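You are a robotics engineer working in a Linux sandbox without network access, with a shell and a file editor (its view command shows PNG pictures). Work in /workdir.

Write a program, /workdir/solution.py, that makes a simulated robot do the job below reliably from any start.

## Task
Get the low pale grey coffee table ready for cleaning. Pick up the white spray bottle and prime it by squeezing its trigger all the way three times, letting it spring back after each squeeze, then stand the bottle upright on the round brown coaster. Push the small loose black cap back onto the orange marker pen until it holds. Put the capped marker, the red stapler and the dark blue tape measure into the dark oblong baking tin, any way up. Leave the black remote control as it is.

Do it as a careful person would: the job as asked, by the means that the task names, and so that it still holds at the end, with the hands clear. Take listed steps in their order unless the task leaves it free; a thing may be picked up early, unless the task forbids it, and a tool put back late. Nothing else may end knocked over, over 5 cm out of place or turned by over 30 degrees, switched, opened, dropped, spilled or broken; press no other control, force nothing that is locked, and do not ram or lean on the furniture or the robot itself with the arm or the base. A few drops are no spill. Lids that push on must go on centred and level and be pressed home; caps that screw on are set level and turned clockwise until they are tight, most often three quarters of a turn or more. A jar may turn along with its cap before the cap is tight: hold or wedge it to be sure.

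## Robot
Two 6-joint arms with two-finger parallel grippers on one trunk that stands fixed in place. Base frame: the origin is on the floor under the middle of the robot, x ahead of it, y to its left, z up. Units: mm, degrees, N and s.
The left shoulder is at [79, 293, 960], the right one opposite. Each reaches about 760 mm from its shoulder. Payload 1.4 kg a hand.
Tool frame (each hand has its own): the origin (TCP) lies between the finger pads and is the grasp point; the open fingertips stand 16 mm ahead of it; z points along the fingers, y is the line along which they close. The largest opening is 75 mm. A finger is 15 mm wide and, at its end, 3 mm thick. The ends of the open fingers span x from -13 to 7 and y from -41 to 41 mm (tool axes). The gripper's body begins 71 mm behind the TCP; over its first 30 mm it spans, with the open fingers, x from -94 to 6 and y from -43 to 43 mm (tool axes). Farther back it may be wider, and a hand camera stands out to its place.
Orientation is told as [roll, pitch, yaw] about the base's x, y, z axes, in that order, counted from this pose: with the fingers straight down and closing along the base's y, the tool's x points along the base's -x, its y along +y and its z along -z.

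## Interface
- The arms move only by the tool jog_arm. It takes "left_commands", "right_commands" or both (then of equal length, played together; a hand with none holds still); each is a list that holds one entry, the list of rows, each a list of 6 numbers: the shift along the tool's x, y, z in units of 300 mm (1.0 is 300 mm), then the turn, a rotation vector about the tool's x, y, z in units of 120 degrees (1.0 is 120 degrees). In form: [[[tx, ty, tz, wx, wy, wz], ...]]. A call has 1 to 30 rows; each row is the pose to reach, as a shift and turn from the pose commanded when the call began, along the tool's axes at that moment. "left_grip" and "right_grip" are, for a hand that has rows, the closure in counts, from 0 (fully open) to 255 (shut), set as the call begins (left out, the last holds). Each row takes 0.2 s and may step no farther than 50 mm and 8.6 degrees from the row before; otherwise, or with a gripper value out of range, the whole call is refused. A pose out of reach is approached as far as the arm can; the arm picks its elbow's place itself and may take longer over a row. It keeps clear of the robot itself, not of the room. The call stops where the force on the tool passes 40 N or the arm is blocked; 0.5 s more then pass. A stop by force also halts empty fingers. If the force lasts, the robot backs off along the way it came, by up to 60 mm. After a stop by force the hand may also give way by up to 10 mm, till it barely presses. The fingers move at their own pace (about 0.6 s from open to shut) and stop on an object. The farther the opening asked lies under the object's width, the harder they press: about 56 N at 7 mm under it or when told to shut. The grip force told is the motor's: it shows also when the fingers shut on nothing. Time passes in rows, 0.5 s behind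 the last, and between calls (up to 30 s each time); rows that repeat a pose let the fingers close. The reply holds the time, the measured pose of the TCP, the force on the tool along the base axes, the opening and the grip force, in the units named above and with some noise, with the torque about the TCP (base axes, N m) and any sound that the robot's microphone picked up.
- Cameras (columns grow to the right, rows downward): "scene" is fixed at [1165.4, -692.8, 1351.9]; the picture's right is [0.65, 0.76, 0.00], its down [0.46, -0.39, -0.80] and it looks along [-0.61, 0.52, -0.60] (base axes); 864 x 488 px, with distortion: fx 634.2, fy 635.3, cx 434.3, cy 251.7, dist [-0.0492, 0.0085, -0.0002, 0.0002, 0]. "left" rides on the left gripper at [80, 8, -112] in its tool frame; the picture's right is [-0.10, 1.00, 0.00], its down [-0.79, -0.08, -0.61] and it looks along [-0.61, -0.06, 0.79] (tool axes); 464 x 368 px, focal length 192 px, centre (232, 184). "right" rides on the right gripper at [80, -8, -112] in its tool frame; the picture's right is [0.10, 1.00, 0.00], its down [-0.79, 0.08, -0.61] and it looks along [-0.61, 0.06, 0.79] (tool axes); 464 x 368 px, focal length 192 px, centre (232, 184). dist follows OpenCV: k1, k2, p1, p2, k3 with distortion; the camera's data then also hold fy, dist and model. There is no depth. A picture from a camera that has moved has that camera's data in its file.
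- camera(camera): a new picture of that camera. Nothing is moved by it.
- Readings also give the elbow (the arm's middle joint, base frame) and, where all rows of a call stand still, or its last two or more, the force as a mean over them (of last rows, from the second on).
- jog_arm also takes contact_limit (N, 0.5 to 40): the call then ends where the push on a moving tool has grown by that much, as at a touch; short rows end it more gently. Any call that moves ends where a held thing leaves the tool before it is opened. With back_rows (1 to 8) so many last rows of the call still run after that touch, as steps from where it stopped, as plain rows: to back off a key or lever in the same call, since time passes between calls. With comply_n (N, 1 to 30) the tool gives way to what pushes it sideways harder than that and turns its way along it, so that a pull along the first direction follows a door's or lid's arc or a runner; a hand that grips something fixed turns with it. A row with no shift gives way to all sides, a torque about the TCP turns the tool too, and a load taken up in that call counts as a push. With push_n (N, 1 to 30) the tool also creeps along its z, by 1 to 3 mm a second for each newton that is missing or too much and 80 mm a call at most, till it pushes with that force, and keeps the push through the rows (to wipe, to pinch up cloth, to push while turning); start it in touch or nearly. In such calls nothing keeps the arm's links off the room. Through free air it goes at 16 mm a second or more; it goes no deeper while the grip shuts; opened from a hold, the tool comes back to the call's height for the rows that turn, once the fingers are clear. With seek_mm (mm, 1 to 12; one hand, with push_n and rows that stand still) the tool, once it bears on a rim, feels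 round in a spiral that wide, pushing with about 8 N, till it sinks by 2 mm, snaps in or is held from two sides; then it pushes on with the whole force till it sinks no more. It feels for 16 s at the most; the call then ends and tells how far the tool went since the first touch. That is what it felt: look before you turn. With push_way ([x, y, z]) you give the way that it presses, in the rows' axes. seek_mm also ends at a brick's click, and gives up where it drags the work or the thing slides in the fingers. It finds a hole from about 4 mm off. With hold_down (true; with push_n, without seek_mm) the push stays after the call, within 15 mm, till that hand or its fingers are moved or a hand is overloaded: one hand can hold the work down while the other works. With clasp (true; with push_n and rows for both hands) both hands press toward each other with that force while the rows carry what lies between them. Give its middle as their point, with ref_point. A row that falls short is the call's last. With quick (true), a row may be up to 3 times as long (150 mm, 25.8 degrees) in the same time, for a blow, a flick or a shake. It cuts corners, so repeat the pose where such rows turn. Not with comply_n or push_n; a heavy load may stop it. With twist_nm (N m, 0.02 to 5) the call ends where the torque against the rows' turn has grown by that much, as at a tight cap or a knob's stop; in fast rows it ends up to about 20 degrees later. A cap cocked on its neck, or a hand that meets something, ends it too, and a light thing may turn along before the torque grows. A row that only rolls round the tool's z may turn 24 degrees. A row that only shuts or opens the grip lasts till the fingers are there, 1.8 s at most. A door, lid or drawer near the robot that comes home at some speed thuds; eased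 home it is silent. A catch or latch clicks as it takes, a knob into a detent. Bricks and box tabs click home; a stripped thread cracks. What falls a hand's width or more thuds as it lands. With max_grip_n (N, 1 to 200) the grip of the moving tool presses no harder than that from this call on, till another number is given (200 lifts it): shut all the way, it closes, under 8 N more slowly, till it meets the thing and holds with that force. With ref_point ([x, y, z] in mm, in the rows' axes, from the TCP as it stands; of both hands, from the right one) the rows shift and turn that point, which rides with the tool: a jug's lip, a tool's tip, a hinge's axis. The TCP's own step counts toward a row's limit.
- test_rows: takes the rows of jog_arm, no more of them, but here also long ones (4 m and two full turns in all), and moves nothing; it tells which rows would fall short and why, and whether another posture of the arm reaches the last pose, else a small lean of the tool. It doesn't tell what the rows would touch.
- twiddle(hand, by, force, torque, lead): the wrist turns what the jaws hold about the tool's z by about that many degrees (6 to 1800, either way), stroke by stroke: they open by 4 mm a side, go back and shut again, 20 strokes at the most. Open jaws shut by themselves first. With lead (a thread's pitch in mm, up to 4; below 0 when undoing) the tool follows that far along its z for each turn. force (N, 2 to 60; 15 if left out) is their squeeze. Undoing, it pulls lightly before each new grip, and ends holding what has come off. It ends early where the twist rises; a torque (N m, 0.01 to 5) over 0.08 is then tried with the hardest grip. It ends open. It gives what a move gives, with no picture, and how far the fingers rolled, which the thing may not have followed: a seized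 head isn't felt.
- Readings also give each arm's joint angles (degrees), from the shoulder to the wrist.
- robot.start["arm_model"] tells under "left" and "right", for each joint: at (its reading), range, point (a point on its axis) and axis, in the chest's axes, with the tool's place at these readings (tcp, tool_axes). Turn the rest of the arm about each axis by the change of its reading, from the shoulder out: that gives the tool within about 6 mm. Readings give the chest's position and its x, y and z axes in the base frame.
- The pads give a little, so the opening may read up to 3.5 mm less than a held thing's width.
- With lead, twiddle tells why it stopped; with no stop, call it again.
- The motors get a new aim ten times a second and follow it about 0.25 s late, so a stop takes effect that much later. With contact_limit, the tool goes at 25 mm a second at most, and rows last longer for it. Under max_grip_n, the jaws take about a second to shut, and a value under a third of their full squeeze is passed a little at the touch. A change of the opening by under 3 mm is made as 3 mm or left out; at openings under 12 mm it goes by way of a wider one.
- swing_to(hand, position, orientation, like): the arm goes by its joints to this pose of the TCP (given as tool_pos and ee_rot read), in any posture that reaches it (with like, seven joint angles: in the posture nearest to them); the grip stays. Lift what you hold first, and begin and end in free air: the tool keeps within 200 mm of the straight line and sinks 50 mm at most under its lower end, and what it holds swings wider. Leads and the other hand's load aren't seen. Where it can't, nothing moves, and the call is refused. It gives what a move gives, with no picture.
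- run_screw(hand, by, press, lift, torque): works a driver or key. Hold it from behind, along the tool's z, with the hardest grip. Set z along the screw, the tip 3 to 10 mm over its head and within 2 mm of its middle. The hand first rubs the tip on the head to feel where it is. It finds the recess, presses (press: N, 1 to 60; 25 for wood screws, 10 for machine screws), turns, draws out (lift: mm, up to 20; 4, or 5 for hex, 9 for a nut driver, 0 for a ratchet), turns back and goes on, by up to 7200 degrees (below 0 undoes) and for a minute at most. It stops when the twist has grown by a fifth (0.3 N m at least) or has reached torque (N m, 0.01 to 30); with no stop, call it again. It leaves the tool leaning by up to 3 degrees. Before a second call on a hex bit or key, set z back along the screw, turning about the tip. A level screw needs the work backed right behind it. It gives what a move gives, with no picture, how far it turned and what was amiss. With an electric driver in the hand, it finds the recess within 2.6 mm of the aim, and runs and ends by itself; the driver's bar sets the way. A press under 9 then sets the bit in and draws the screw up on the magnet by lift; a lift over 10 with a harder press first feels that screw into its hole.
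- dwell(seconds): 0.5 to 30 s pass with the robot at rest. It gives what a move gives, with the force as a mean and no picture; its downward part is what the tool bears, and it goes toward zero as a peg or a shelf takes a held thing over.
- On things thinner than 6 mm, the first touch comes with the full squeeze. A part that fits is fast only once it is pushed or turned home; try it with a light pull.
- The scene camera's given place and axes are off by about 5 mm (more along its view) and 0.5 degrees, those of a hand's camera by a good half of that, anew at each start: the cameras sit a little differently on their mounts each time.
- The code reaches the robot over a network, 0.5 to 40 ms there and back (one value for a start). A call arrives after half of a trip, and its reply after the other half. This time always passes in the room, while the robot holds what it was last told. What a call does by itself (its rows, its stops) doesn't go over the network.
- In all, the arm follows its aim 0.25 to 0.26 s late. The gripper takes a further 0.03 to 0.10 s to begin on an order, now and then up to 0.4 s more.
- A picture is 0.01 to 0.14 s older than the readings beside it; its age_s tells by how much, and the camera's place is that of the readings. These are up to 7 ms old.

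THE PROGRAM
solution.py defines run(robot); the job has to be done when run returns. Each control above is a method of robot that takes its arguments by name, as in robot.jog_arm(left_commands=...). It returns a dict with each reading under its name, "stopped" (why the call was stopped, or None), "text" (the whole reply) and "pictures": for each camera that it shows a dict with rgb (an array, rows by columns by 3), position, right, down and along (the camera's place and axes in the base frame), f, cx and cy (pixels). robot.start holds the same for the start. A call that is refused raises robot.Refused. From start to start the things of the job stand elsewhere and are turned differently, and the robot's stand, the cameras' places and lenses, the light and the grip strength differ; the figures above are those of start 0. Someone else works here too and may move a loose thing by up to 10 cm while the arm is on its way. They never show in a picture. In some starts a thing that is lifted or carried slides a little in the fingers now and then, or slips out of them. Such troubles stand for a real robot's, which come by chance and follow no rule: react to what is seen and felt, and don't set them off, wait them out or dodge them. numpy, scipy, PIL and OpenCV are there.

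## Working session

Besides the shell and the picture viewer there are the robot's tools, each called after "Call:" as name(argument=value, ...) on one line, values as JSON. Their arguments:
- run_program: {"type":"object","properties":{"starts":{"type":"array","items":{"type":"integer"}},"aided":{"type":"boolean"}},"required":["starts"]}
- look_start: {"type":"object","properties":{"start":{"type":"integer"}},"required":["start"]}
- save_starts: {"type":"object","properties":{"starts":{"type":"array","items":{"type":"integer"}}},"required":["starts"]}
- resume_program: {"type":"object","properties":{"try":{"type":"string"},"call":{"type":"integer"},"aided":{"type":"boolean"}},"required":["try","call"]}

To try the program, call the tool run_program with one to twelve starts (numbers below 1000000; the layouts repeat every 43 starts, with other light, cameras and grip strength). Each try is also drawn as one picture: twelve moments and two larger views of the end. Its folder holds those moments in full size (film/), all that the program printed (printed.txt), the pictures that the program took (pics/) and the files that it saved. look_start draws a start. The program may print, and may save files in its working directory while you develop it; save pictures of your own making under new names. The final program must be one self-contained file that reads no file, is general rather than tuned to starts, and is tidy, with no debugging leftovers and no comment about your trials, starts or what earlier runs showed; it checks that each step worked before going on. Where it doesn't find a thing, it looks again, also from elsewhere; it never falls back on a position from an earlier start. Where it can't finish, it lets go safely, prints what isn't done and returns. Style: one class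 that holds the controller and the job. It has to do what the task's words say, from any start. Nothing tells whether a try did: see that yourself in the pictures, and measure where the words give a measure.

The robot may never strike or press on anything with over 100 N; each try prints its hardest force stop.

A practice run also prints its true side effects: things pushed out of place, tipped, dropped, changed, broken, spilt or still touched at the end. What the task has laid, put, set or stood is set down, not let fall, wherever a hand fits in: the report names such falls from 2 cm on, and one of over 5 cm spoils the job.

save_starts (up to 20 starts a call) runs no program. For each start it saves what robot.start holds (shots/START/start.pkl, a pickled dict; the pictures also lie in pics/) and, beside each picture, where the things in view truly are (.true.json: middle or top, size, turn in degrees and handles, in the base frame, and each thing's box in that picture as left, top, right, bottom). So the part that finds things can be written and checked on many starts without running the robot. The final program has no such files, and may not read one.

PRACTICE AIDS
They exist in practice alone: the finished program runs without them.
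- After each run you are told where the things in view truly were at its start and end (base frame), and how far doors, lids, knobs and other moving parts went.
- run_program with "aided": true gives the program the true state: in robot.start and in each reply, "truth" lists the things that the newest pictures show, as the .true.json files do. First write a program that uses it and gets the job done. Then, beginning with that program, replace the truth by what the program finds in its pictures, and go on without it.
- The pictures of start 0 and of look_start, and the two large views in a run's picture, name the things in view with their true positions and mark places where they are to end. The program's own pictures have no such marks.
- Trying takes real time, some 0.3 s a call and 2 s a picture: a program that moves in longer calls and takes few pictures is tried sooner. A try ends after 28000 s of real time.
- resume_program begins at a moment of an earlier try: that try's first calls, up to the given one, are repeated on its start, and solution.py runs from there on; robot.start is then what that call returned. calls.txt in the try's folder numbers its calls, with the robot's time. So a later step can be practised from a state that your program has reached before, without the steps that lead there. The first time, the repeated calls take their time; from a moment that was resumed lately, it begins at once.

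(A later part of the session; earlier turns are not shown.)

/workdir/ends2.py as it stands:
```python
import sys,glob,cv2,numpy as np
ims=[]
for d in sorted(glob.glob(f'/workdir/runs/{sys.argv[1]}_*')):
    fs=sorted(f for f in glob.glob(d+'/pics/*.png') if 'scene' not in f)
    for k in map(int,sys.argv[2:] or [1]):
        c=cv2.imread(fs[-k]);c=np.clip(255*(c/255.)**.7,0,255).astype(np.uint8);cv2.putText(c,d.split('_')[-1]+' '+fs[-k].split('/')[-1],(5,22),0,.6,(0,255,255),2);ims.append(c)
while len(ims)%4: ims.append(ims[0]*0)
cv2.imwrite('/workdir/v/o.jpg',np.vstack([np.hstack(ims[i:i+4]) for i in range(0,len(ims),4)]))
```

Call:
run_program(starts=[42,938,939,940,941,942,943,944,946,949,959,978])

```text
start 42: the program ran to its end; ended at 355 s after 314 calls; force stops 0; side effects: none; picture: runs/063_start42/film.png
truly, at the start (base frame, mm): spray bottle middle [694.0, 162.0, 587.0], turned -54.0 degrees; spray bottle trigger middle [672.0, 192.0, 677.0], turned to -0.0 degrees (shut 0.0, open 20.0); coaster middle [630.0, 20.0, 455.0], turned -84.0 degrees; marker pen middle [437.0, 39.0, 459.0], turned 108.0 degrees; loaf tin middle [430.0, 255.0, 487.0], turned -3.0 degrees; stapler middle [424.0, -100.0, 468.0], turned 179.0 degrees; tape measure middle [450.0, 366.0, 485.0], turned -21.0 degrees; stapler arm middle [423.0, -100.0, 493.0], turned to -0.0 degrees (shut 0.0, open 9.0); marker cap middle [320.0, 90.0, 467.0], turned 0.0 degrees; coffee table middle [505.0, 340.0, 225.0], turned 0.0 degrees
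truly, at the end (base frame, mm): spray bottle middle [630.0, 19.0, 593.0], turned 0.0 degrees; spray bottle trigger middle [594.0, 19.0, 683.0], turned to -0.0 degrees (shut 0.0, open 20.0); coaster middle [630.0, 20.0, 455.0], turned -84.0 degrees; marker pen middle [457.0, 227.0, 463.0], turned 87.0 degrees; loaf tin middle [434.0, 255.0, 487.0], turned -3.0 degrees; stapler middle [465.0, 263.0, 472.0], turned 177.0 degrees; tape measure middle [357.0, 251.0, 489.0], turned -94.0 degrees; stapler arm middle [463.0, 263.0, 497.0], turned to -0.0 degrees (shut 0.0, open 9.0); coffee table middle [505.0, 340.0, 225.0], turned 0.0 degrees
truly, parts that move: spray bottle trigger turns from 0 (shut) to 20 (open) degrees: -0 at the start, -0 to 20 on the way, -0 at the end; stapler arm turns from 0 (shut) to 9 (open) degrees: -0 at the start, -0 to -0 on the way, -0 at the end
The job is done.

start 938: the program ran to its end; ended at 328 s after 299 calls; force stops 0; side effects: none; picture: runs/063_start938/film.png
truly, at the start (base frame, mm): spray bottle middle [543.0, 90.0, 587.0], turned -111.0 degrees; spray bottle trigger middle [556.0, 125.0, 677.0], turned to -0.0 degrees (shut 0.0, open 20.0); coaster middle [663.0, 17.0, 455.0], turned -10.0 degrees; marker pen middle [437.0, -67.0, 459.0], turned 107.0 degrees; loaf tin middle [326.0, 148.0, 487.0], turned 77.0 degrees; stapler middle [446.0, -295.0, 468.0], turned 175.0 degrees; tape measure middle [500.0, 226.0, 485.0], turned -81.0 degrees; stapler arm middle [445.0, -295.0, 493.0], turned to -0.0 degrees (shut 0.0, open 9.0); marker cap middle [320.0, -16.0, 467.0], turned 0.0 degrees; coffee table middle [505.0, 234.0, 225.0], turned 0.0 degrees; remote control middle [695.0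, -216.0, 461.0], turned 60.0 degrees
truly, at the end (base frame, mm): spray bottle middle [667.0, 21.0, 593.0], turned -151.0 degrees; spray bottle trigger middle [699.0, 39.0, 683.0], turned to -0.0 degrees (shut 0.0, open 20.0); coaster middle [663.0, 17.0, 455.0], turned -10.0 degrees; marker pen middle [304.0, 120.0, 463.0], turned 166.0 degrees; loaf tin middle [326.0, 148.0, 487.0], turned 77.0 degrees; stapler middle [336.0, 119.0, 472.0], turned -103.0 degrees; tape measure middle [353.0, 219.0, 489.0], turned -13.0 degrees
truly, parts that move: spray bottle trigger turns from 0 (shut) to 20 (open) degrees: -0 at the start, -0 to 20 on the way, -0 at the end; stapler arm turns from 0 (shut) to 9 (open) degrees: -0 at the start, -0 to -0 on the way, -0 at the end
The job is done.

start 939: the program ran to its end; ended at 370 s after 322 calls; force stops 0; side effects: none; picture: runs/063_start939/film.png
truly, at the start (base frame, mm): spray bottle middle [678.0, 100.0, 587.0], turned 72.0 degrees; spray bottle trigger middle [667.0, 65.0, 677.0], turned to -0.0 degrees (shut 0.0, open 20.0); coaster middle [677.0, -112.0, 455.0], turned 177.0 degrees; marker pen middle [456.0, -151.0, 459.0], turned 108.0 degrees; loaf tin middle [399.0, 20.0, 487.0], turned 0.0 degrees; stapler middle [519.0, -392.0, 468.0], turned 119.0 degrees; tape measure middle [522.0, 132.0, 485.0], turned 146.0 degrees; marker cap middle [339.0, -100.0, 467.0], turned 0.0 degrees; coffee table middle [524.0, 150.0, 225.0], turned 0.0 degrees; stapler arm middle [518.0, -391.0, 493.0], turned to -0.0 degrees (shut 0.0, open 9.0)
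truly, at the end (base frame, mm): spray bottle middle [679.0, -108.0, 593.0], turned 2.0 degrees; spray bottle trigger middle [643.0, -109.0, 683.0], turned to -0.0 degrees (shut 0.0, open 20.0); coaster middle [677.0, -112.0, 455.0], turned 177.0 degrees; loaf tin middle [399.0, 20.0, 487.0], turned 0.0 degrees; stapler middle [377.0, 4.0, 472.0], turned -179.0 degrees; tape measure middle [483.0, 15.0, 489.0], turned 90.0 degrees
truly, parts that move: spray bottle trigger turns from 0 (shut) to 20 (open) degrees: -0 at the start, -0 to 20 on the way, -0 at the end; stapler arm turns from 0 (shut) to 9 (open) degrees: -0 at the start, -0 to -0 on the way, -0 at the end
The job is done.

start 940: the program ran to its end; ended at 345 s after 286 calls; force stops 0; side effects: none; picture: runs/063_start940/film.png
truly, at the start (base frame, mm): spray bottle middle [626.0, 196.0, 587.0], turned -8.0 degrees; spray bottle trigger middle [589.0, 202.0, 677.0], turned to -0.0 degrees (shut 0.0, open 20.0); coaster middle [612.0, -50.0, 455.0], turned -118.0 degrees; marker pen middle [387.0, -69.0, 459.0], turned 107.0 degrees; loaf tin middle [361.0, 115.0, 487.0], turned -178.0 degrees; stapler middle [276.0, -272.0, 468.0], turned 164.0 degrees; tape measure middle [248.0, 266.0, 485.0], turned 122.0 degrees; marker cap middle [270.0, -18.0, 467.0], turned 0.0 degrees; coffee table middle [455.0, 232.0, 225.0], turned 0.0 degrees; stapler arm middle [275.0, -272.0, 493.0], turned to -0.0 degrees (shut 0.0, open 9.0); remote control middle [645.0, -218.0, 461.0], turned 60.0 degrees
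truly, at the end (base frame, mm): spray bottle middle [611.0, -52.0, 593.0], turned -42.0 degrees; coaster middle [612.0, -50.0, 455.0], turned -118.0 degrees; marker pen middle [327.0, 131.0, 463.0], turned 92.0 degrees; loaf tin middle [361.0, 115.0, 487.0], turned -178.0 degrees; stapler middle [334.0, 105.0, 472.0], turned -178.0 degrees; tape measure middle [439.0, 113.0, 489.0], turned 92.0 degrees
truly, parts that move: spray bottle trigger turns from 0 (shut) to 20 (open) degrees: -0 at the start, -0 to 20 on the way, -0 at the end; stapler arm turns from 0 (shut) to 9 (open) degrees: -0 at the start, -0 to -0 on the way, -0 at the end
The job is done.

start 941: the program ran to its end; ended at 381 s after 327 calls; force stops 0; side effects: none; picture: runs/063_start941/film.png
truly, at the start (base frame, mm): spray bottle middle [631.0, 115.0, 587.0], turned 7.0 degrees; spray bottle trigger middle [594.0, 110.0, 677.0], turned to -0.0 degrees (shut 0.0, open 20.0); coaster middle [642.0, -25.0, 455.0], turned -131.0 degrees; marker pen middle [437.0, -21.0, 459.0], turned 108.0 degrees; loaf tin middle [401.0, 142.0, 487.0], turned -178.0 degrees; stapler middle [465.0, -279.0, 468.0], turned -67.0 degrees; tape measure middle [485.0, 282.0, 485.0], turned -173.0 degrees; stapler arm middle [466.0, -280.0, 493.0], turned to -0.0 degrees (shut 0.0, open 9.0); marker cap middle [320.0, 30.0, 467.0], turned 0.0 degrees; remote control middle [695.0, -170.0, 461.0], turned 60.0 degrees; coffee table middle [505.0, 280.0, 225.0], turned 0.0 degrees
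truly, at the end (base frame, mm): spray bottle middle [644.0, -25.0, 593.0], turned -34.0 degrees; spray bottle trigger middle [614.0, -4.0, 683.0], turned to -0.0 degrees (shut 0.0, open 20.0); coaster middle [642.0, -25.0, 455.0], turned -131.0 degrees; marker pen middle [385.0, 154.0, 463.0], turned -88.0 degrees; loaf tin middle [401.0, 142.0, 487.0], turned -178.0 degrees; stapler middle [377.0, 120.0, 472.0], turned 1.0 degrees; tape measure middle [479.0, 140.0, 489.0], turned 92.0 degrees
truly, parts that move: spray bottle trigger turns from 0 (shut) to 20 (open) degrees: -0 at the start, -0 to 20 on the way, -0 at the end; stapler arm turns from 0 (shut) to 9 (open) degrees: -0 at the start, -0 to -0 on the way, -0 at the end
The job is done.

start 942: the program ran to its end; ended at 529 s after 508 calls; force stops 0; side effects: none; picture: runs/063_start942/film.png
truly, at the start (base frame, mm): spray bottle middle [611.0, 169.0, 587.0], turned 0.0 degrees; spray bottle trigger middle [574.0, 169.0, 677.0], turned to -0.0 degrees (shut 0.0, open 20.0); coaster middle [687.0, 26.0, 455.0], turned 30.0 degrees; marker pen middle [597.0, -111.0, 459.0], turned 152.0 degrees; loaf tin middle [348.0, -16.0, 487.0], turned -161.0 degrees; stapler middle [518.0, -262.0, 468.0], turned 39.0 degrees; tape measure middle [285.0, 206.0, 485.0], turned 124.0 degrees; stapler arm middle [519.0, -261.0, 493.0], turned to -0.0 degrees (shut 0.0, open 9.0); marker cap middle [479.0, -158.0, 467.0], turned 45.0 degrees
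truly, at the end (base frame, mm): spray bottle middle [690.0, 18.0, 593.0], turned -5.0 degrees; spray bottle trigger middle [653.0, 22.0, 683.0], turned to -0.0 degrees (shut 0.0, open 20.0); coaster middle [687.0, 26.0, 455.0], turned 30.0 degrees; marker pen middle [341.0, -41.0, 463.0], turned -72.0 degrees; loaf tin middle [348.0, -16.0, 487.0], turned -161.0 degrees; stapler middle [323.0, -14.0, 472.0], turned 19.0 degrees; tape measure middle [426.0, 9.0, 489.0], turned 110.0 degrees
truly, parts that move: spray bottle trigger turns from 0 (shut) to 20 (open) degrees: -0 at the start, -0 to 20 on the way, -0 at the end; stapler arm turns from 0 (shut) to 9 (open) degrees: -0 at the start, -0 to -0 on the way, -0 at the end
Mishaps: the cap doesn't hold
The job is done.

start 943: the program ran to its end; ended at 333 s after 307 calls; force stops 0; side effects: none; picture: runs/063_start943/film.png
truly, at the start (base frame, mm): spray bottle middle [592.0, 131.0, 587.0], turned 64.0 degrees; spray bottle trigger middle [576.0, 98.0, 677.0], turned to -0.0 degrees (shut 0.0, open 20.0); coaster middle [554.0, -10.0, 455.0], turned 103.0 degrees; marker pen middle [437.0, -171.0, 459.0], turned 107.0 degrees; loaf tin middle [309.0, 27.0, 487.0], turned 174.0 degrees; stapler middle [269.0, -288.0, 468.0], turned 2.0 degrees; tape measure middle [460.0, 221.0, 485.0], turned -81.0 degrees; marker cap middle [320.0, -120.0, 467.0], turned 0.0 degrees; stapler arm middle [270.0, -288.0, 493.0], turned to -0.0 degrees (shut 0.0, open 9.0); coffee table middle [505.0, 130.0, 225.0], turned 0.0 degrees
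truly, at the end (base frame, mm): spray bottle middle [555.0, -4.0, 593.0], turned -3.0 degrees; coaster middle [554.0, -10.0, 455.0], turned 103.0 degrees; marker pen middle [283.0, 44.0, 463.0], turned 85.0 degrees; loaf tin middle [309.0, 27.0, 487.0], turned 174.0 degrees; stapler middle [282.0, 13.0, 472.0], turned -5.0 degrees; tape measure middle [389.0, 14.0, 489.0], turned -94.0 degrees
truly, parts that move: spray bottle trigger turns from 0 (shut) to 20 (open) degrees: -0 at the start, -0 to 20 on the way, -0 at the end; stapler arm turns from 0 (shut) to 9 (open) degrees: -0 at the start, -0 to -0 on the way, -0 at the end
The job is done.

start 944: the program ran to its end; ended at 375 s after 315 calls; force stops 0; side effects: none; picture: runs/063_start944/film.png
truly, at the start (base frame, mm): spray bottle middle [597.0, 18.0, 587.0], turned 64.0 degrees; spray bottle trigger middle [581.0, -15.0, 677.0], turned to -0.0 degrees (shut 0.0, open 20.0); coaster middle [560.0, -127.0, 455.0], turned -179.0 degrees; marker pen middle [412.0, -101.0, 459.0], turned 107.0 degrees; loaf tin middle [303.0, 111.0, 487.0], turned -1.0 degrees; stapler middle [296.0, -253.0, 468.0], turned 44.0 degrees; tape measure middle [405.0, 275.0, 485.0], turned 2.0 degrees; stapler arm middle [297.0, -252.0, 493.0], turned to -0.0 degrees (shut 0.0, open 9.0); coffee table middle [480.0, 200.0, 225.0], turned 0.0 degrees; marker cap middle [295.0, -50.0, 467.0], turned 0.0 degrees; remote control middle [670.0, -250.0, 461.0], turned 60.0 degrees
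truly, at the end (base frame, mm): spray bottle middle [559.0, -122.0, 593.0], turned 0.0 degrees; coaster middle [560.0, -127.0, 455.0], turned -179.0 degrees; marker pen middle [274.0, 133.0, 463.0], turned -92.0 degrees; loaf tin middle [303.0, 111.0, 487.0], turned -1.0 degrees; stapler middle [273.0, 90.0, 472.0], turned 0.0 degrees; tape measure middle [379.0, 105.0, 489.0], turned -91.0 degrees
truly, parts that move: spray bottle trigger turns from 0 (shut) to 20 (open) degrees: -0 at the start, -0 to 20 on the way, -0 at the end; stapler arm turns from 0 (shut) to 9 (open) degrees: -0 at the start, -0 to -0 on the way, -0 at the end
The job is done.

start 946: the program ran to its end; ended at 429 s after 376 calls; force stops 0; side effects: loaf tin was pushed out of place; picture: runs/063_start946/film.png
truly, at the start (base frame, mm): spray bottle middle [669.0, 140.0, 587.0], turned -7.0 degrees; spray bottle trigger middle [632.0, 145.0, 677.0], turned to -0.0 degrees (shut 0.0, open 20.0); coaster middle [640.0, 18.0, 455.0], turned -101.0 degrees; marker pen middle [437.0, -119.0, 459.0], turned 107.0 degrees; loaf tin middle [430.0, 41.0, 487.0], turned 0.0 degrees; stapler middle [357.0, -350.0, 468.0], turned 6.0 degrees; tape measure middle [286.0, 206.0, 485.0], turned -143.0 degrees; stapler arm middle [358.0, -350.0, 493.0], turned to -0.0 degrees (shut 0.0, open 9.0); marker cap middle [320.0, -68.0, 467.0], turned 0.0 degrees; coffee table middle [505.0, 182.0, 225.0], turned 0.0 degrees
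truly, at the end (base frame, mm): spray bottle middle [636.0, 18.0, 593.0], turned -3.0 degrees; spray bottle trigger middle [600.0, 20.0, 683.0], turned to -0.0 degrees (shut 0.0, open 20.0); coaster middle [640.0, 18.0, 455.0], turned -101.0 degrees; marker pen middle [436.0, 206.0, 463.0], turned -116.0 degrees; loaf tin middle [443.0, 181.0, 487.0], turned -26.0 degrees; stapler middle [419.0, 180.0, 472.0], turned -27.0 degrees; tape measure middle [516.0, 150.0, 489.0], turned 66.0 degrees; stapler arm middle [421.0, 179.0, 497.0], turned to -0.0 degrees (shut 0.0, open 9.0)
truly, parts that move: spray bottle trigger turns from 0 (shut) to 20 (open) degrees: -0 at the start, -0 to 20 on the way, -0 at the end; stapler arm turns from 0 (shut) to 9 (open) degrees: -0 at the start, -0 to 0.2 on the way, -0 at the end
Mishaps: the tin has moved
The job is done.

start 949: the program ran to its end; ended at 514 s after 461 calls; force stops 0; side effects: none; picture: runs/063_start949/film.png
truly, at the start (base frame, mm): spray bottle middle [262.0, -67.0, 587.0], turned 24.0 degrees; spray bottle trigger middle [228.0, -82.0, 677.0], turned to -0.0 degrees (shut 0.0, open 20.0); coaster middle [315.0, 50.0, 455.0], turned -173.0 degrees; marker pen middle [479.0, 101.0, 459.0], turned -73.0 degrees; loaf tin middle [526.0, -116.0, 487.0], turned -84.0 degrees; stapler middle [647.0, 227.0, 468.0], turned -102.0 degrees; tape measure middle [403.0, -305.0, 485.0], turned 81.0 degrees; coffee table middle [411.0, -200.0, 225.0], turned 180.0 degrees; marker cap middle [596.0, 50.0, 467.0], turned 180.0 degrees; remote control middle [221.0, 250.0, 461.0], turned -120.0 degrees; stapler arm middle [647.0, 225.0, 493.0], turned to -0.0 degrees (shut 0.0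, open 9.0)
truly, at the end (base frame, mm): spray bottle middle [322.0, 48.0, 593.0], turned 0.0 degrees; spray bottle trigger middle [285.0, 48.0, 683.0], turned to -0.0 degrees (shut 0.0, open 20.0); coaster middle [315.0, 50.0, 455.0], turned -173.0 degrees; marker pen middle [556.0, -128.0, 463.0], turned -175.0 degrees; loaf tin middle [525.0, -115.0, 487.0], turned -84.0 degrees; stapler middle [523.0, -134.0, 472.0], turned -85.0 degrees; tape measure middle [524.0, -31.0, 489.0], turned 7.0 degrees
truly, parts that move: spray bottle trigger turns from 0 (shut) to 20 (open) degrees: -0 at the start, -0 to 20 on the way, -0 at the end; stapler arm turns from 0 (shut) to 9 (open) degrees: -0 at the start, -0 to -0 on the way, -0 at the end
Mishaps: the tape slipped from the fingers
The job is done.

start 959: the program ran to its end; ended at 400 s after 377 calls; force stops 0; side effects: none; picture: runs/063_start959/film.png
truly, at the start (base frame, mm): spray bottle middle [303.0, -130.0, 587.0], turned -32.0 degrees; spray bottle trigger middle [272.0, -110.0, 677.0], turned to -0.0 degrees (shut 0.0, open 20.0); coaster middle [283.0, 118.0, 455.0], turned 99.0 degrees; marker pen middle [485.0, 101.0, 459.0], turned -73.0 degrees; loaf tin middle [528.0, -77.0, 487.0], turned 6.0 degrees; stapler middle [552.0, 264.0, 468.0], turned 6.0 degrees; tape measure middle [498.0, -317.0, 485.0], turned 67.0 degrees; coffee table middle [417.0, -200.0, 225.0], turned 180.0 degrees; stapler arm middle [553.0, 264.0, 493.0], turned to -0.0 degrees (shut 0.0, open 9.0); remote control middle [227.0, 250.0, 461.0], turned -120.0 degrees; marker cap middle [602.0, 50.0, 467.0], turned 180.0 degrees
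truly, at the end (base frame, mm): spray bottle middle [283.0, 123.0, 593.0], turned -19.0 degrees; spray bottle trigger middle [248.0, 135.0, 683.0], turned to -0.0 degrees (shut 0.0, open 20.0); coaster middle [283.0, 118.0, 455.0], turned 99.0 degrees; marker pen middle [550.0, -51.0, 463.0], turned 95.0 degrees; loaf tin middle [528.0, -77.0, 487.0], turned 6.0 degrees; stapler middle [554.0, -97.0, 472.0], turned 2.0 degrees; tape measure middle [452.0, -81.0, 489.0], turned 95.0 degrees
truly, parts that move: spray bottle trigger turns from 0 (shut) to 20 (open) degrees: -0 at the start, -0 to 20 on the way, -0 at the end; stapler arm turns from 0 (shut) to 9 (open) degrees: -0 at the start, -0 to -0 on the way, -0 at the end
The job is done.

start 978: the program ran to its end; ended at 459 s after 400 calls; force stops 0; side effects: none; picture: runs/063_start978/film.png
truly, at the start (base frame, mm): spray bottle middle [379.0, -64.0, 587.0], turned 115.0 degrees; spray bottle trigger middle [394.0, -98.0, 677.0], turned to -0.0 degrees (shut 0.0, open 20.0); coaster middle [258.0, 73.0, 455.0], turned -70.0 degrees; marker pen middle [535.0, 151.0, 459.0], turned -72.0 degrees; loaf tin middle [592.0, -20.0, 487.0], turned 180.0 degrees; stapler middle [459.0, 355.0, 468.0], turned -119.0 degrees; tape measure middle [520.0, -269.0, 485.0], turned 110.0 degrees; remote control middle [277.0, 300.0, 461.0], turned -120.0 degrees; stapler arm middle [459.0, 354.0, 493.0], turned to -0.0 degrees (shut 0.0, open 9.0); coffee table middle [467.0, -150.0, 225.0], turned 180.0 degrees; marker cap middle [652.0, 100.0, 467.0], turned 180.0 degrees
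truly, at the end (base frame, mm): spray bottle middle [262.0, 73.0, 593.0], turned -52.0 degrees; spray bottle trigger middle [240.0, 102.0, 683.0], turned to -0.0 degrees (shut 0.0, open 20.0); coaster middle [258.0, 73.0, 455.0], turned -70.0 degrees; marker pen middle [611.0, 3.0, 463.0], turned -87.0 degrees; loaf tin middle [592.0, -20.0, 487.0], turned 180.0 degrees; stapler middle [620.0, -41.0, 472.0], turned -179.0 degrees; tape measure middle [519.0, -13.0, 489.0], turned -91.0 degrees; remote control middle [277.0, 300.0, 461.0], turned -120.0 degrees
truly, parts that move: spray bottle trigger turns from 0 (shut) to 20 (open) degrees: -0 at the start, -0 to 20 on the way, -0 at the end; stapler arm turns from 0 (shut) to 9 (open) degrees: -0 at the start, -0 to -0 on the way, -0 at the end
Mishaps: the arm can't follow its path
The job is done.
```

```bash
cd /workdir; ls runs | tail -15; timeout 100 python ends2.py 063 1; cat runs/063_start946/printed.txt | head -50; ls runs/063_start946
```

```text
062_start935
062_start936
062_start937
063_start42
063_start938
063_start939
063_start940
063_start941
063_start942
063_start943
063_start944
063_start946
063_start949
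063_start959
063_start978
Mishaps: the tin has moved
The job is done.
calls.txt
film
film.png
pics
printed.txt
solution.py
```

View /workdir/v/o.jpg

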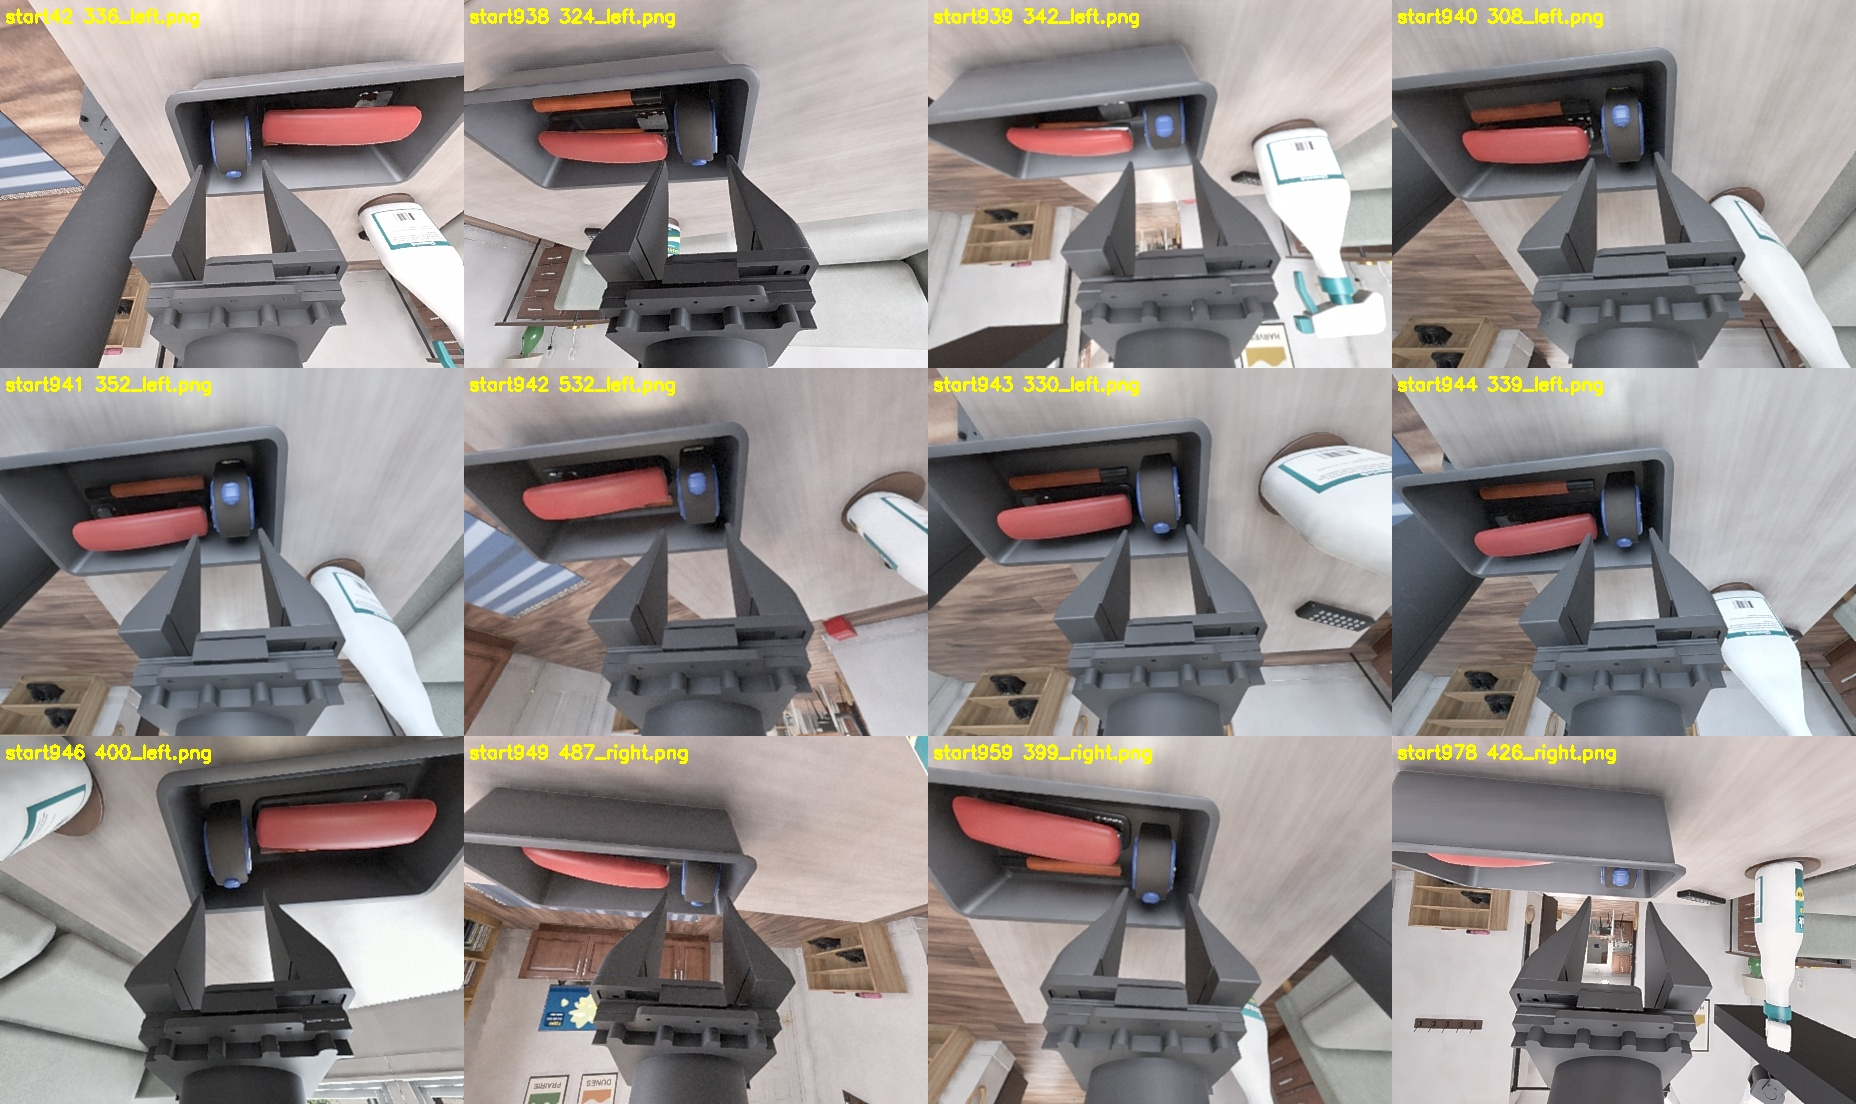

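View /workdir/runs/063_start946/film.png

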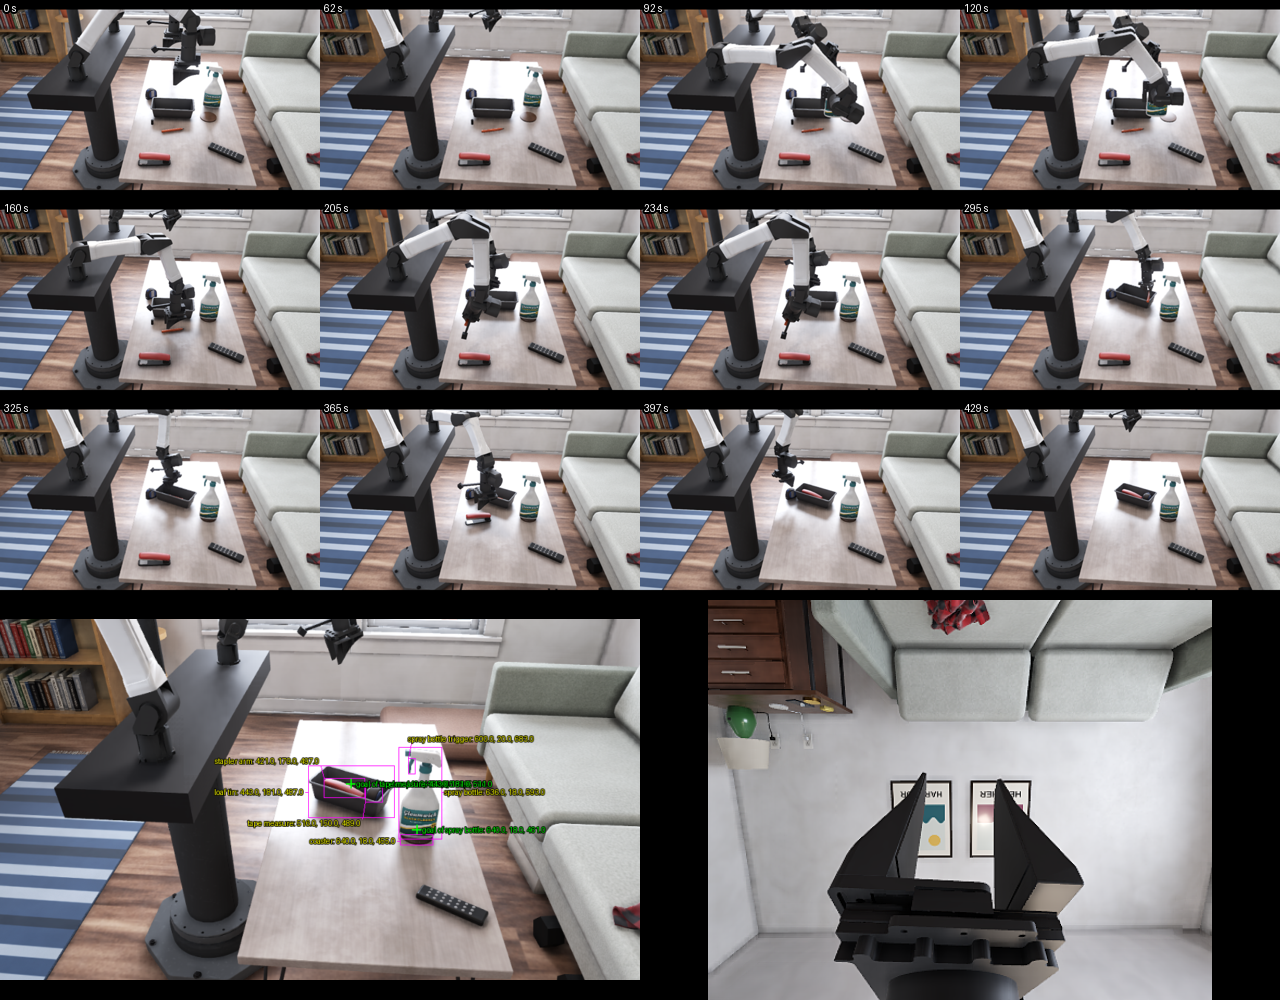

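```bash
cd /workdir; awk '{print substr($0,1,150)}' runs/063_start946/calls.txt | sed -n '1,3p'; awk '{print substr($0,1,130)}' runs/063_start946/calls.txt | grep -nE " (2[4-9][0-9]|30[0-9])\.[0-9]" | head -90; ls runs/063_start946/pics | grep png | tr '\n' ' '
```

```text
1 0.8 s swing_to
2 1.7 s jog_arm
3 1.7 s test_rows
219:219 246.1 s test_rows
220:220 250.5 s jog_arm
221:221 253.2 s test_rows
222:222 256.3 s jog_arm
223:223 256.3 s camera
224:224 256.3 s camera
225:225 256.5 s test_rows
226:226 257.8 s jog_arm
227:227 257.8 s test_rows
228:228 259.7 s jog_arm
229:229 259.7 s test_rows
230:230 260.6 s jog_arm
231:231 261.8 s jog_arm
232:232 261.8 s test_rows
233:233 264.1 s jog_arm
234:234 264.1 s camera
235:235 264.6 s test_rows
236:236 269.3 s jog_arm
237:237 270.4 s jog_arm
238:238 270.8 s test_rows
239:239 273.7 s jog_arm
240:240 273.7 s test_rows
241:241 276.6 s jog_arm
242:242 276.6 s camera
243:243 276.7 s camera
244:244 276.9 s test_rows
245:245 278.6 s jog_arm
246:246 278.6 s camera
247:247 278.7 s camera
248:248 278.8 s test_rows
249:249 280.3 s jog_arm
250:250 281.6 s jog_arm
251:251 282.8 s jog_arm
252:252 283.9 s jog_arm
253:253 283.9 s test_rows
254:254 286.2 s jog_arm
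255:255 287.3 s jog_arm
256:256 287.3 s test_rows
257:257 289.2 s jog_arm
258:258 289.2 s camera
259:259 289.6 s test_rows
260:260 295.1 s jog_arm
261:261 295.1 s camera
262:262 295.2 s camera
263:263 295.5 s test_rows
264:264 297.2 s jog_arm
265:265 297.2 s camera
266:266 300.4 s test_rows
267:267 304.7 s jog_arm
268:268 304.7 s camera
269:269 304.7 s camera
270:270 304.9 s test_rows
271:271 307.0 s jog_arm
272:272 307.1 s test_rows
273:273 309.6 s jog_arm
000_left.png 000_right.png 000_scene.png 015_scene.png 018_left.png 021_left.png 025_left.png 028_left.png 034_right.png 037_right.png 041_right.png 044_right.png 052_left.png 053_scene.png 056_left.png 057_scene.png 066_left.png 071_scene.png 072_left.png 080_right.png 081_scene.png 084_right.png 085_scene.png 099_right.png 100_scene.png 108_right.png 109_scene.png 123_scene.png 124_left.png 127_scene.png 128_left.png 141_left.png 142_scene.png 149_right.png 150_scene.png 154_right.png 155_scene.png 163_right.png 170_left.png 171_scene.png 174_left.png 175_scene.png 183_left.png 189_scene.png 190_right.png 193_scene.png 194_left.png 195_scene.png 196_right.png 197_left.png 200_scene.png 201_right.png 202_left.png 205_scene.png 206_right.png 207_left.png 209_scene.png 210_right.png 211_left.png 213_scene.png 214_right.png 215_left.png 236_left.png 239_scene.png 245_scene.png 246_right.png 256_right.png 265_left.png 266_scene.png 269_left.png 270_scene.png 281_left.png 285_scene.png 286_left.png 289_scene.png 292_scene.png 293_left.png 302_left.png 309_right.png 312_right.png 320_right.png 324_scene.png 325_right.png 334_right.png 341_left.png 342_scene.png 345_left.png 346_scene.png 354_left.png 357_scene.png 358_left.png 368_left.png 372_left.png 373_scene.png 376_left.png 377_scene.png 385_left.png 390_scene.png 391_left.png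 400_left.png 403_scene.png 
```

```bash
cd /workdir; cat > /tmp/m.py <<'E'
import cv2,numpy as np
d='runs/063_start946/pics/'
names=['213_scene','236_left','239_scene','245_scene','246_right','256_right','265_left','266_scene','269_left','270_scene','281_left','285_scene','286_left','289_scene','292_scene','293_left']
T=[]
for n in names:
    im=cv2.imread(d+n+'.png')
    if 'scene' in n: im=im[60:428,200:664]
    im=im.copy(); cv2.putText(im,n,(5,20),0,0.7,(0,255,255),2); T.append(im)
cv2.imwrite('v/o.jpg',np.vstack([np.hstack(T[i:i+4]) for i in range(0,16,4)]))
E
python /tmp/m.py; cat src/j_tin.py; ls src; sed -n 175,262p runs/063_start946/calls.txt | tr '\n' ';'
```

```text
    # The tin.

    def packer(self, name, corner):
        """A function that finds the cost and the pose of laying a thing in the tin."""
        costs, poses = berths(name, self.rest(name), corner)
        poses, obstacles = self.pose("tin") @ poses, self.obstacles(name, *SIDE)
        free = [i for i, pose in enumerate(poses) if gap(self.solids(name, pose), obstacles, 1) > 0]
        costs, poses = costs[free], poses[free]
        return lambda hand, grip, most: self.lays(hand, grip, name, costs, poses, most, "tin")

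    def packing_cost(self, name, corner):
        """What it costs to get a thing into its slot, if need be with a change of grip."""
        def purpose(*way):
            return packer(*way)[0]

        packer, rest = self.packer(name, corner), self.rest(name)
        ways = [(grip.cost + purpose(hand, grip, 0), hand, grip) for hand in SIDE
                for grip in grips(name, rest) if grip.opening == min(grip.width + 28, 75)]
        easiest = cheapest(ways, lambda *way: purpose(*way, 20) - purpose(*way, 0), 24, 3)[0]
        if name not in self.things or easiest == np.inf:
            return easiest
        holder = self.things[name].holder
        direct = (purpose(holder, self.hold(holder), 20) if holder
                  else self.taker(name, rest, purpose)(self.pose(name), 0)[0])
        return np.clip(direct, easiest, easiest + 3)

    def choose_corner(self, name):
        """The mirror image of the slots that suits the hands; None if a thing can't go there."""
        names = [other for other in SLOTS if other not in self.packed]
        corners = list(itertools.product((1, -1), repeat=2))
        costs = np.array([[self.packing_cost(other, corner) for other in names]
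                          for corner in corners])
        LOG('corners', np.round(costs,1).tolist())  #DEV
        best = np.minimum(costs, 30).sum(axis=1).argmin()
        return corners[best] if costs[best, names.index(name)] < np.inf else None

    def is_over_tin(self, name):
        x, y = (inverse(self.pose("tin")) @ self.pose(name))[:2, 3]
        return abs(x) < 112 and abs(y) < 54

    def stow(self, name):
        if name in self.packed:
            return
        if name == "marker" and "pen" in self.things:
            raise RuntimeError("the pen has no cap on")
        self.locate("tin")
        try:
            self.locate(name)
        except RuntimeError:
            # What fell over the tin and shows nowhere else lies in it.
            if name not in self.things or not self.is_over_tin(name):
                raise
        if self.things[name].holder or not self.is_over_tin(name):
            in_vain = f"no good way to hold the {name}" in self.troubles
            corner = None if in_vain else self.choose_corner(name)
            packer = self.packer(name, corner)
            hand = self.fetch(name, lambda *way: packer(*way)[0])
            cost, pose = self.packer(name, corner)(hand, self.hold(hand), 60)
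            if cost == np.inf:
                raise RuntimeError("the tin is out of reach")
            self.lay(hand, inverse(self.pose("tin")) @ pose, "tin")
            self.look(hand)
        if not self.is_over_tin(name):
            raise RuntimeError(f"the {name} isn't in the tin")
        self.packed[name] = inverse(self.pose("tin")) @ self.pose(name)
        del self.things[name]

a_geometry.py
b_arm.py
c_shapes.py
cc_grips.py
d_vision.py
e_belief.py
f_motion.py
g_handling.py
h_bottle.py
i_cap.py
j_tin.py
k_job.py
175 201.9 s camera;176 202.2 s camera;177 202.4 s camera;178 202.5 s camera;179 202.8 s test_rows;180 205.3 s jog_arm;181 205.3 s camera;182 205.4 s camera;183 205.6 s camera;184 205.7 s test_rows;185 207.2 s jog_arm;186 207.2 s camera;187 207.4 s camera;188 207.5 s camera;189 208.8 s jog_arm;190 208.8 s camera;191 208.9 s camera;192 209.0 s camera;193 210.3 s jog_arm;194 210.3 s camera;195 210.4 s camera;196 210.6 s camera;197 212.2 s jog_arm;198 213.7 s jog_arm;199 215.2 s jog_arm;200 216.5 s jog_arm;201 216.5 s test_rows;202 219.1 s jog_arm;203 219.1 s test_rows;204 221.6 s jog_arm;205 221.6 s test_rows;206 224.1 s jog_arm;207 224.1 s test_rows;208 226.2 s jog_arm;209 226.2 s test_rows;210 227.5 s jog_arm;211 227.5 s test_rows;212 228.6 s jog_arm;213 229.7 s jog_arm;214 229.8 s test_rows;215 231.9 s jog_arm;216 231.9 s camera;217 234.0 s dwell;218 234.0 s camera;219 246.1 s test_rows;220 250.5 s jog_arm;221 253.2 s test_rows;222 256.3 s jog_arm;223 256.3 s camera;224 256.3 s camera;225 256.5 s test_rows;226 257.8 s jog_arm;227 257.8 s test_rows;228 259.7 s jog_arm;229 259.7 s test_rows;230 260.6 s jog_arm;231 261.8 s jog_arm;232 261.8 s test_rows;233 264.1 s jog_arm;234 264.1 s camera;235 264.6 s test_rows;236 269.3 s jog_arm;237 270.4 s jog_arm;238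 270.8 s test_rows;239 273.7 s jog_arm;240 273.7 s test_rows;241 276.6 s jog_arm;242 276.6 s camera;243 276.7 s camera;244 276.9 s test_rows;245 278.6 s jog_arm;246 278.6 s camera;247 278.7 s camera;248 278.8 s test_rows;249 280.3 s jog_arm;250 281.6 s jog_arm;251 282.8 s jog_arm;252 283.9 s jog_arm;253 283.9 s test_rows;254 286.2 s jog_arm;255 287.3 s jog_arm;256 287.3 s test_rows;257 289.2 s jog_arm;258 289.2 s camera;259 289.6 s test_rows;260 295.1 s jog_arm;261 295.1 s camera;262 295.2 s camera;
```

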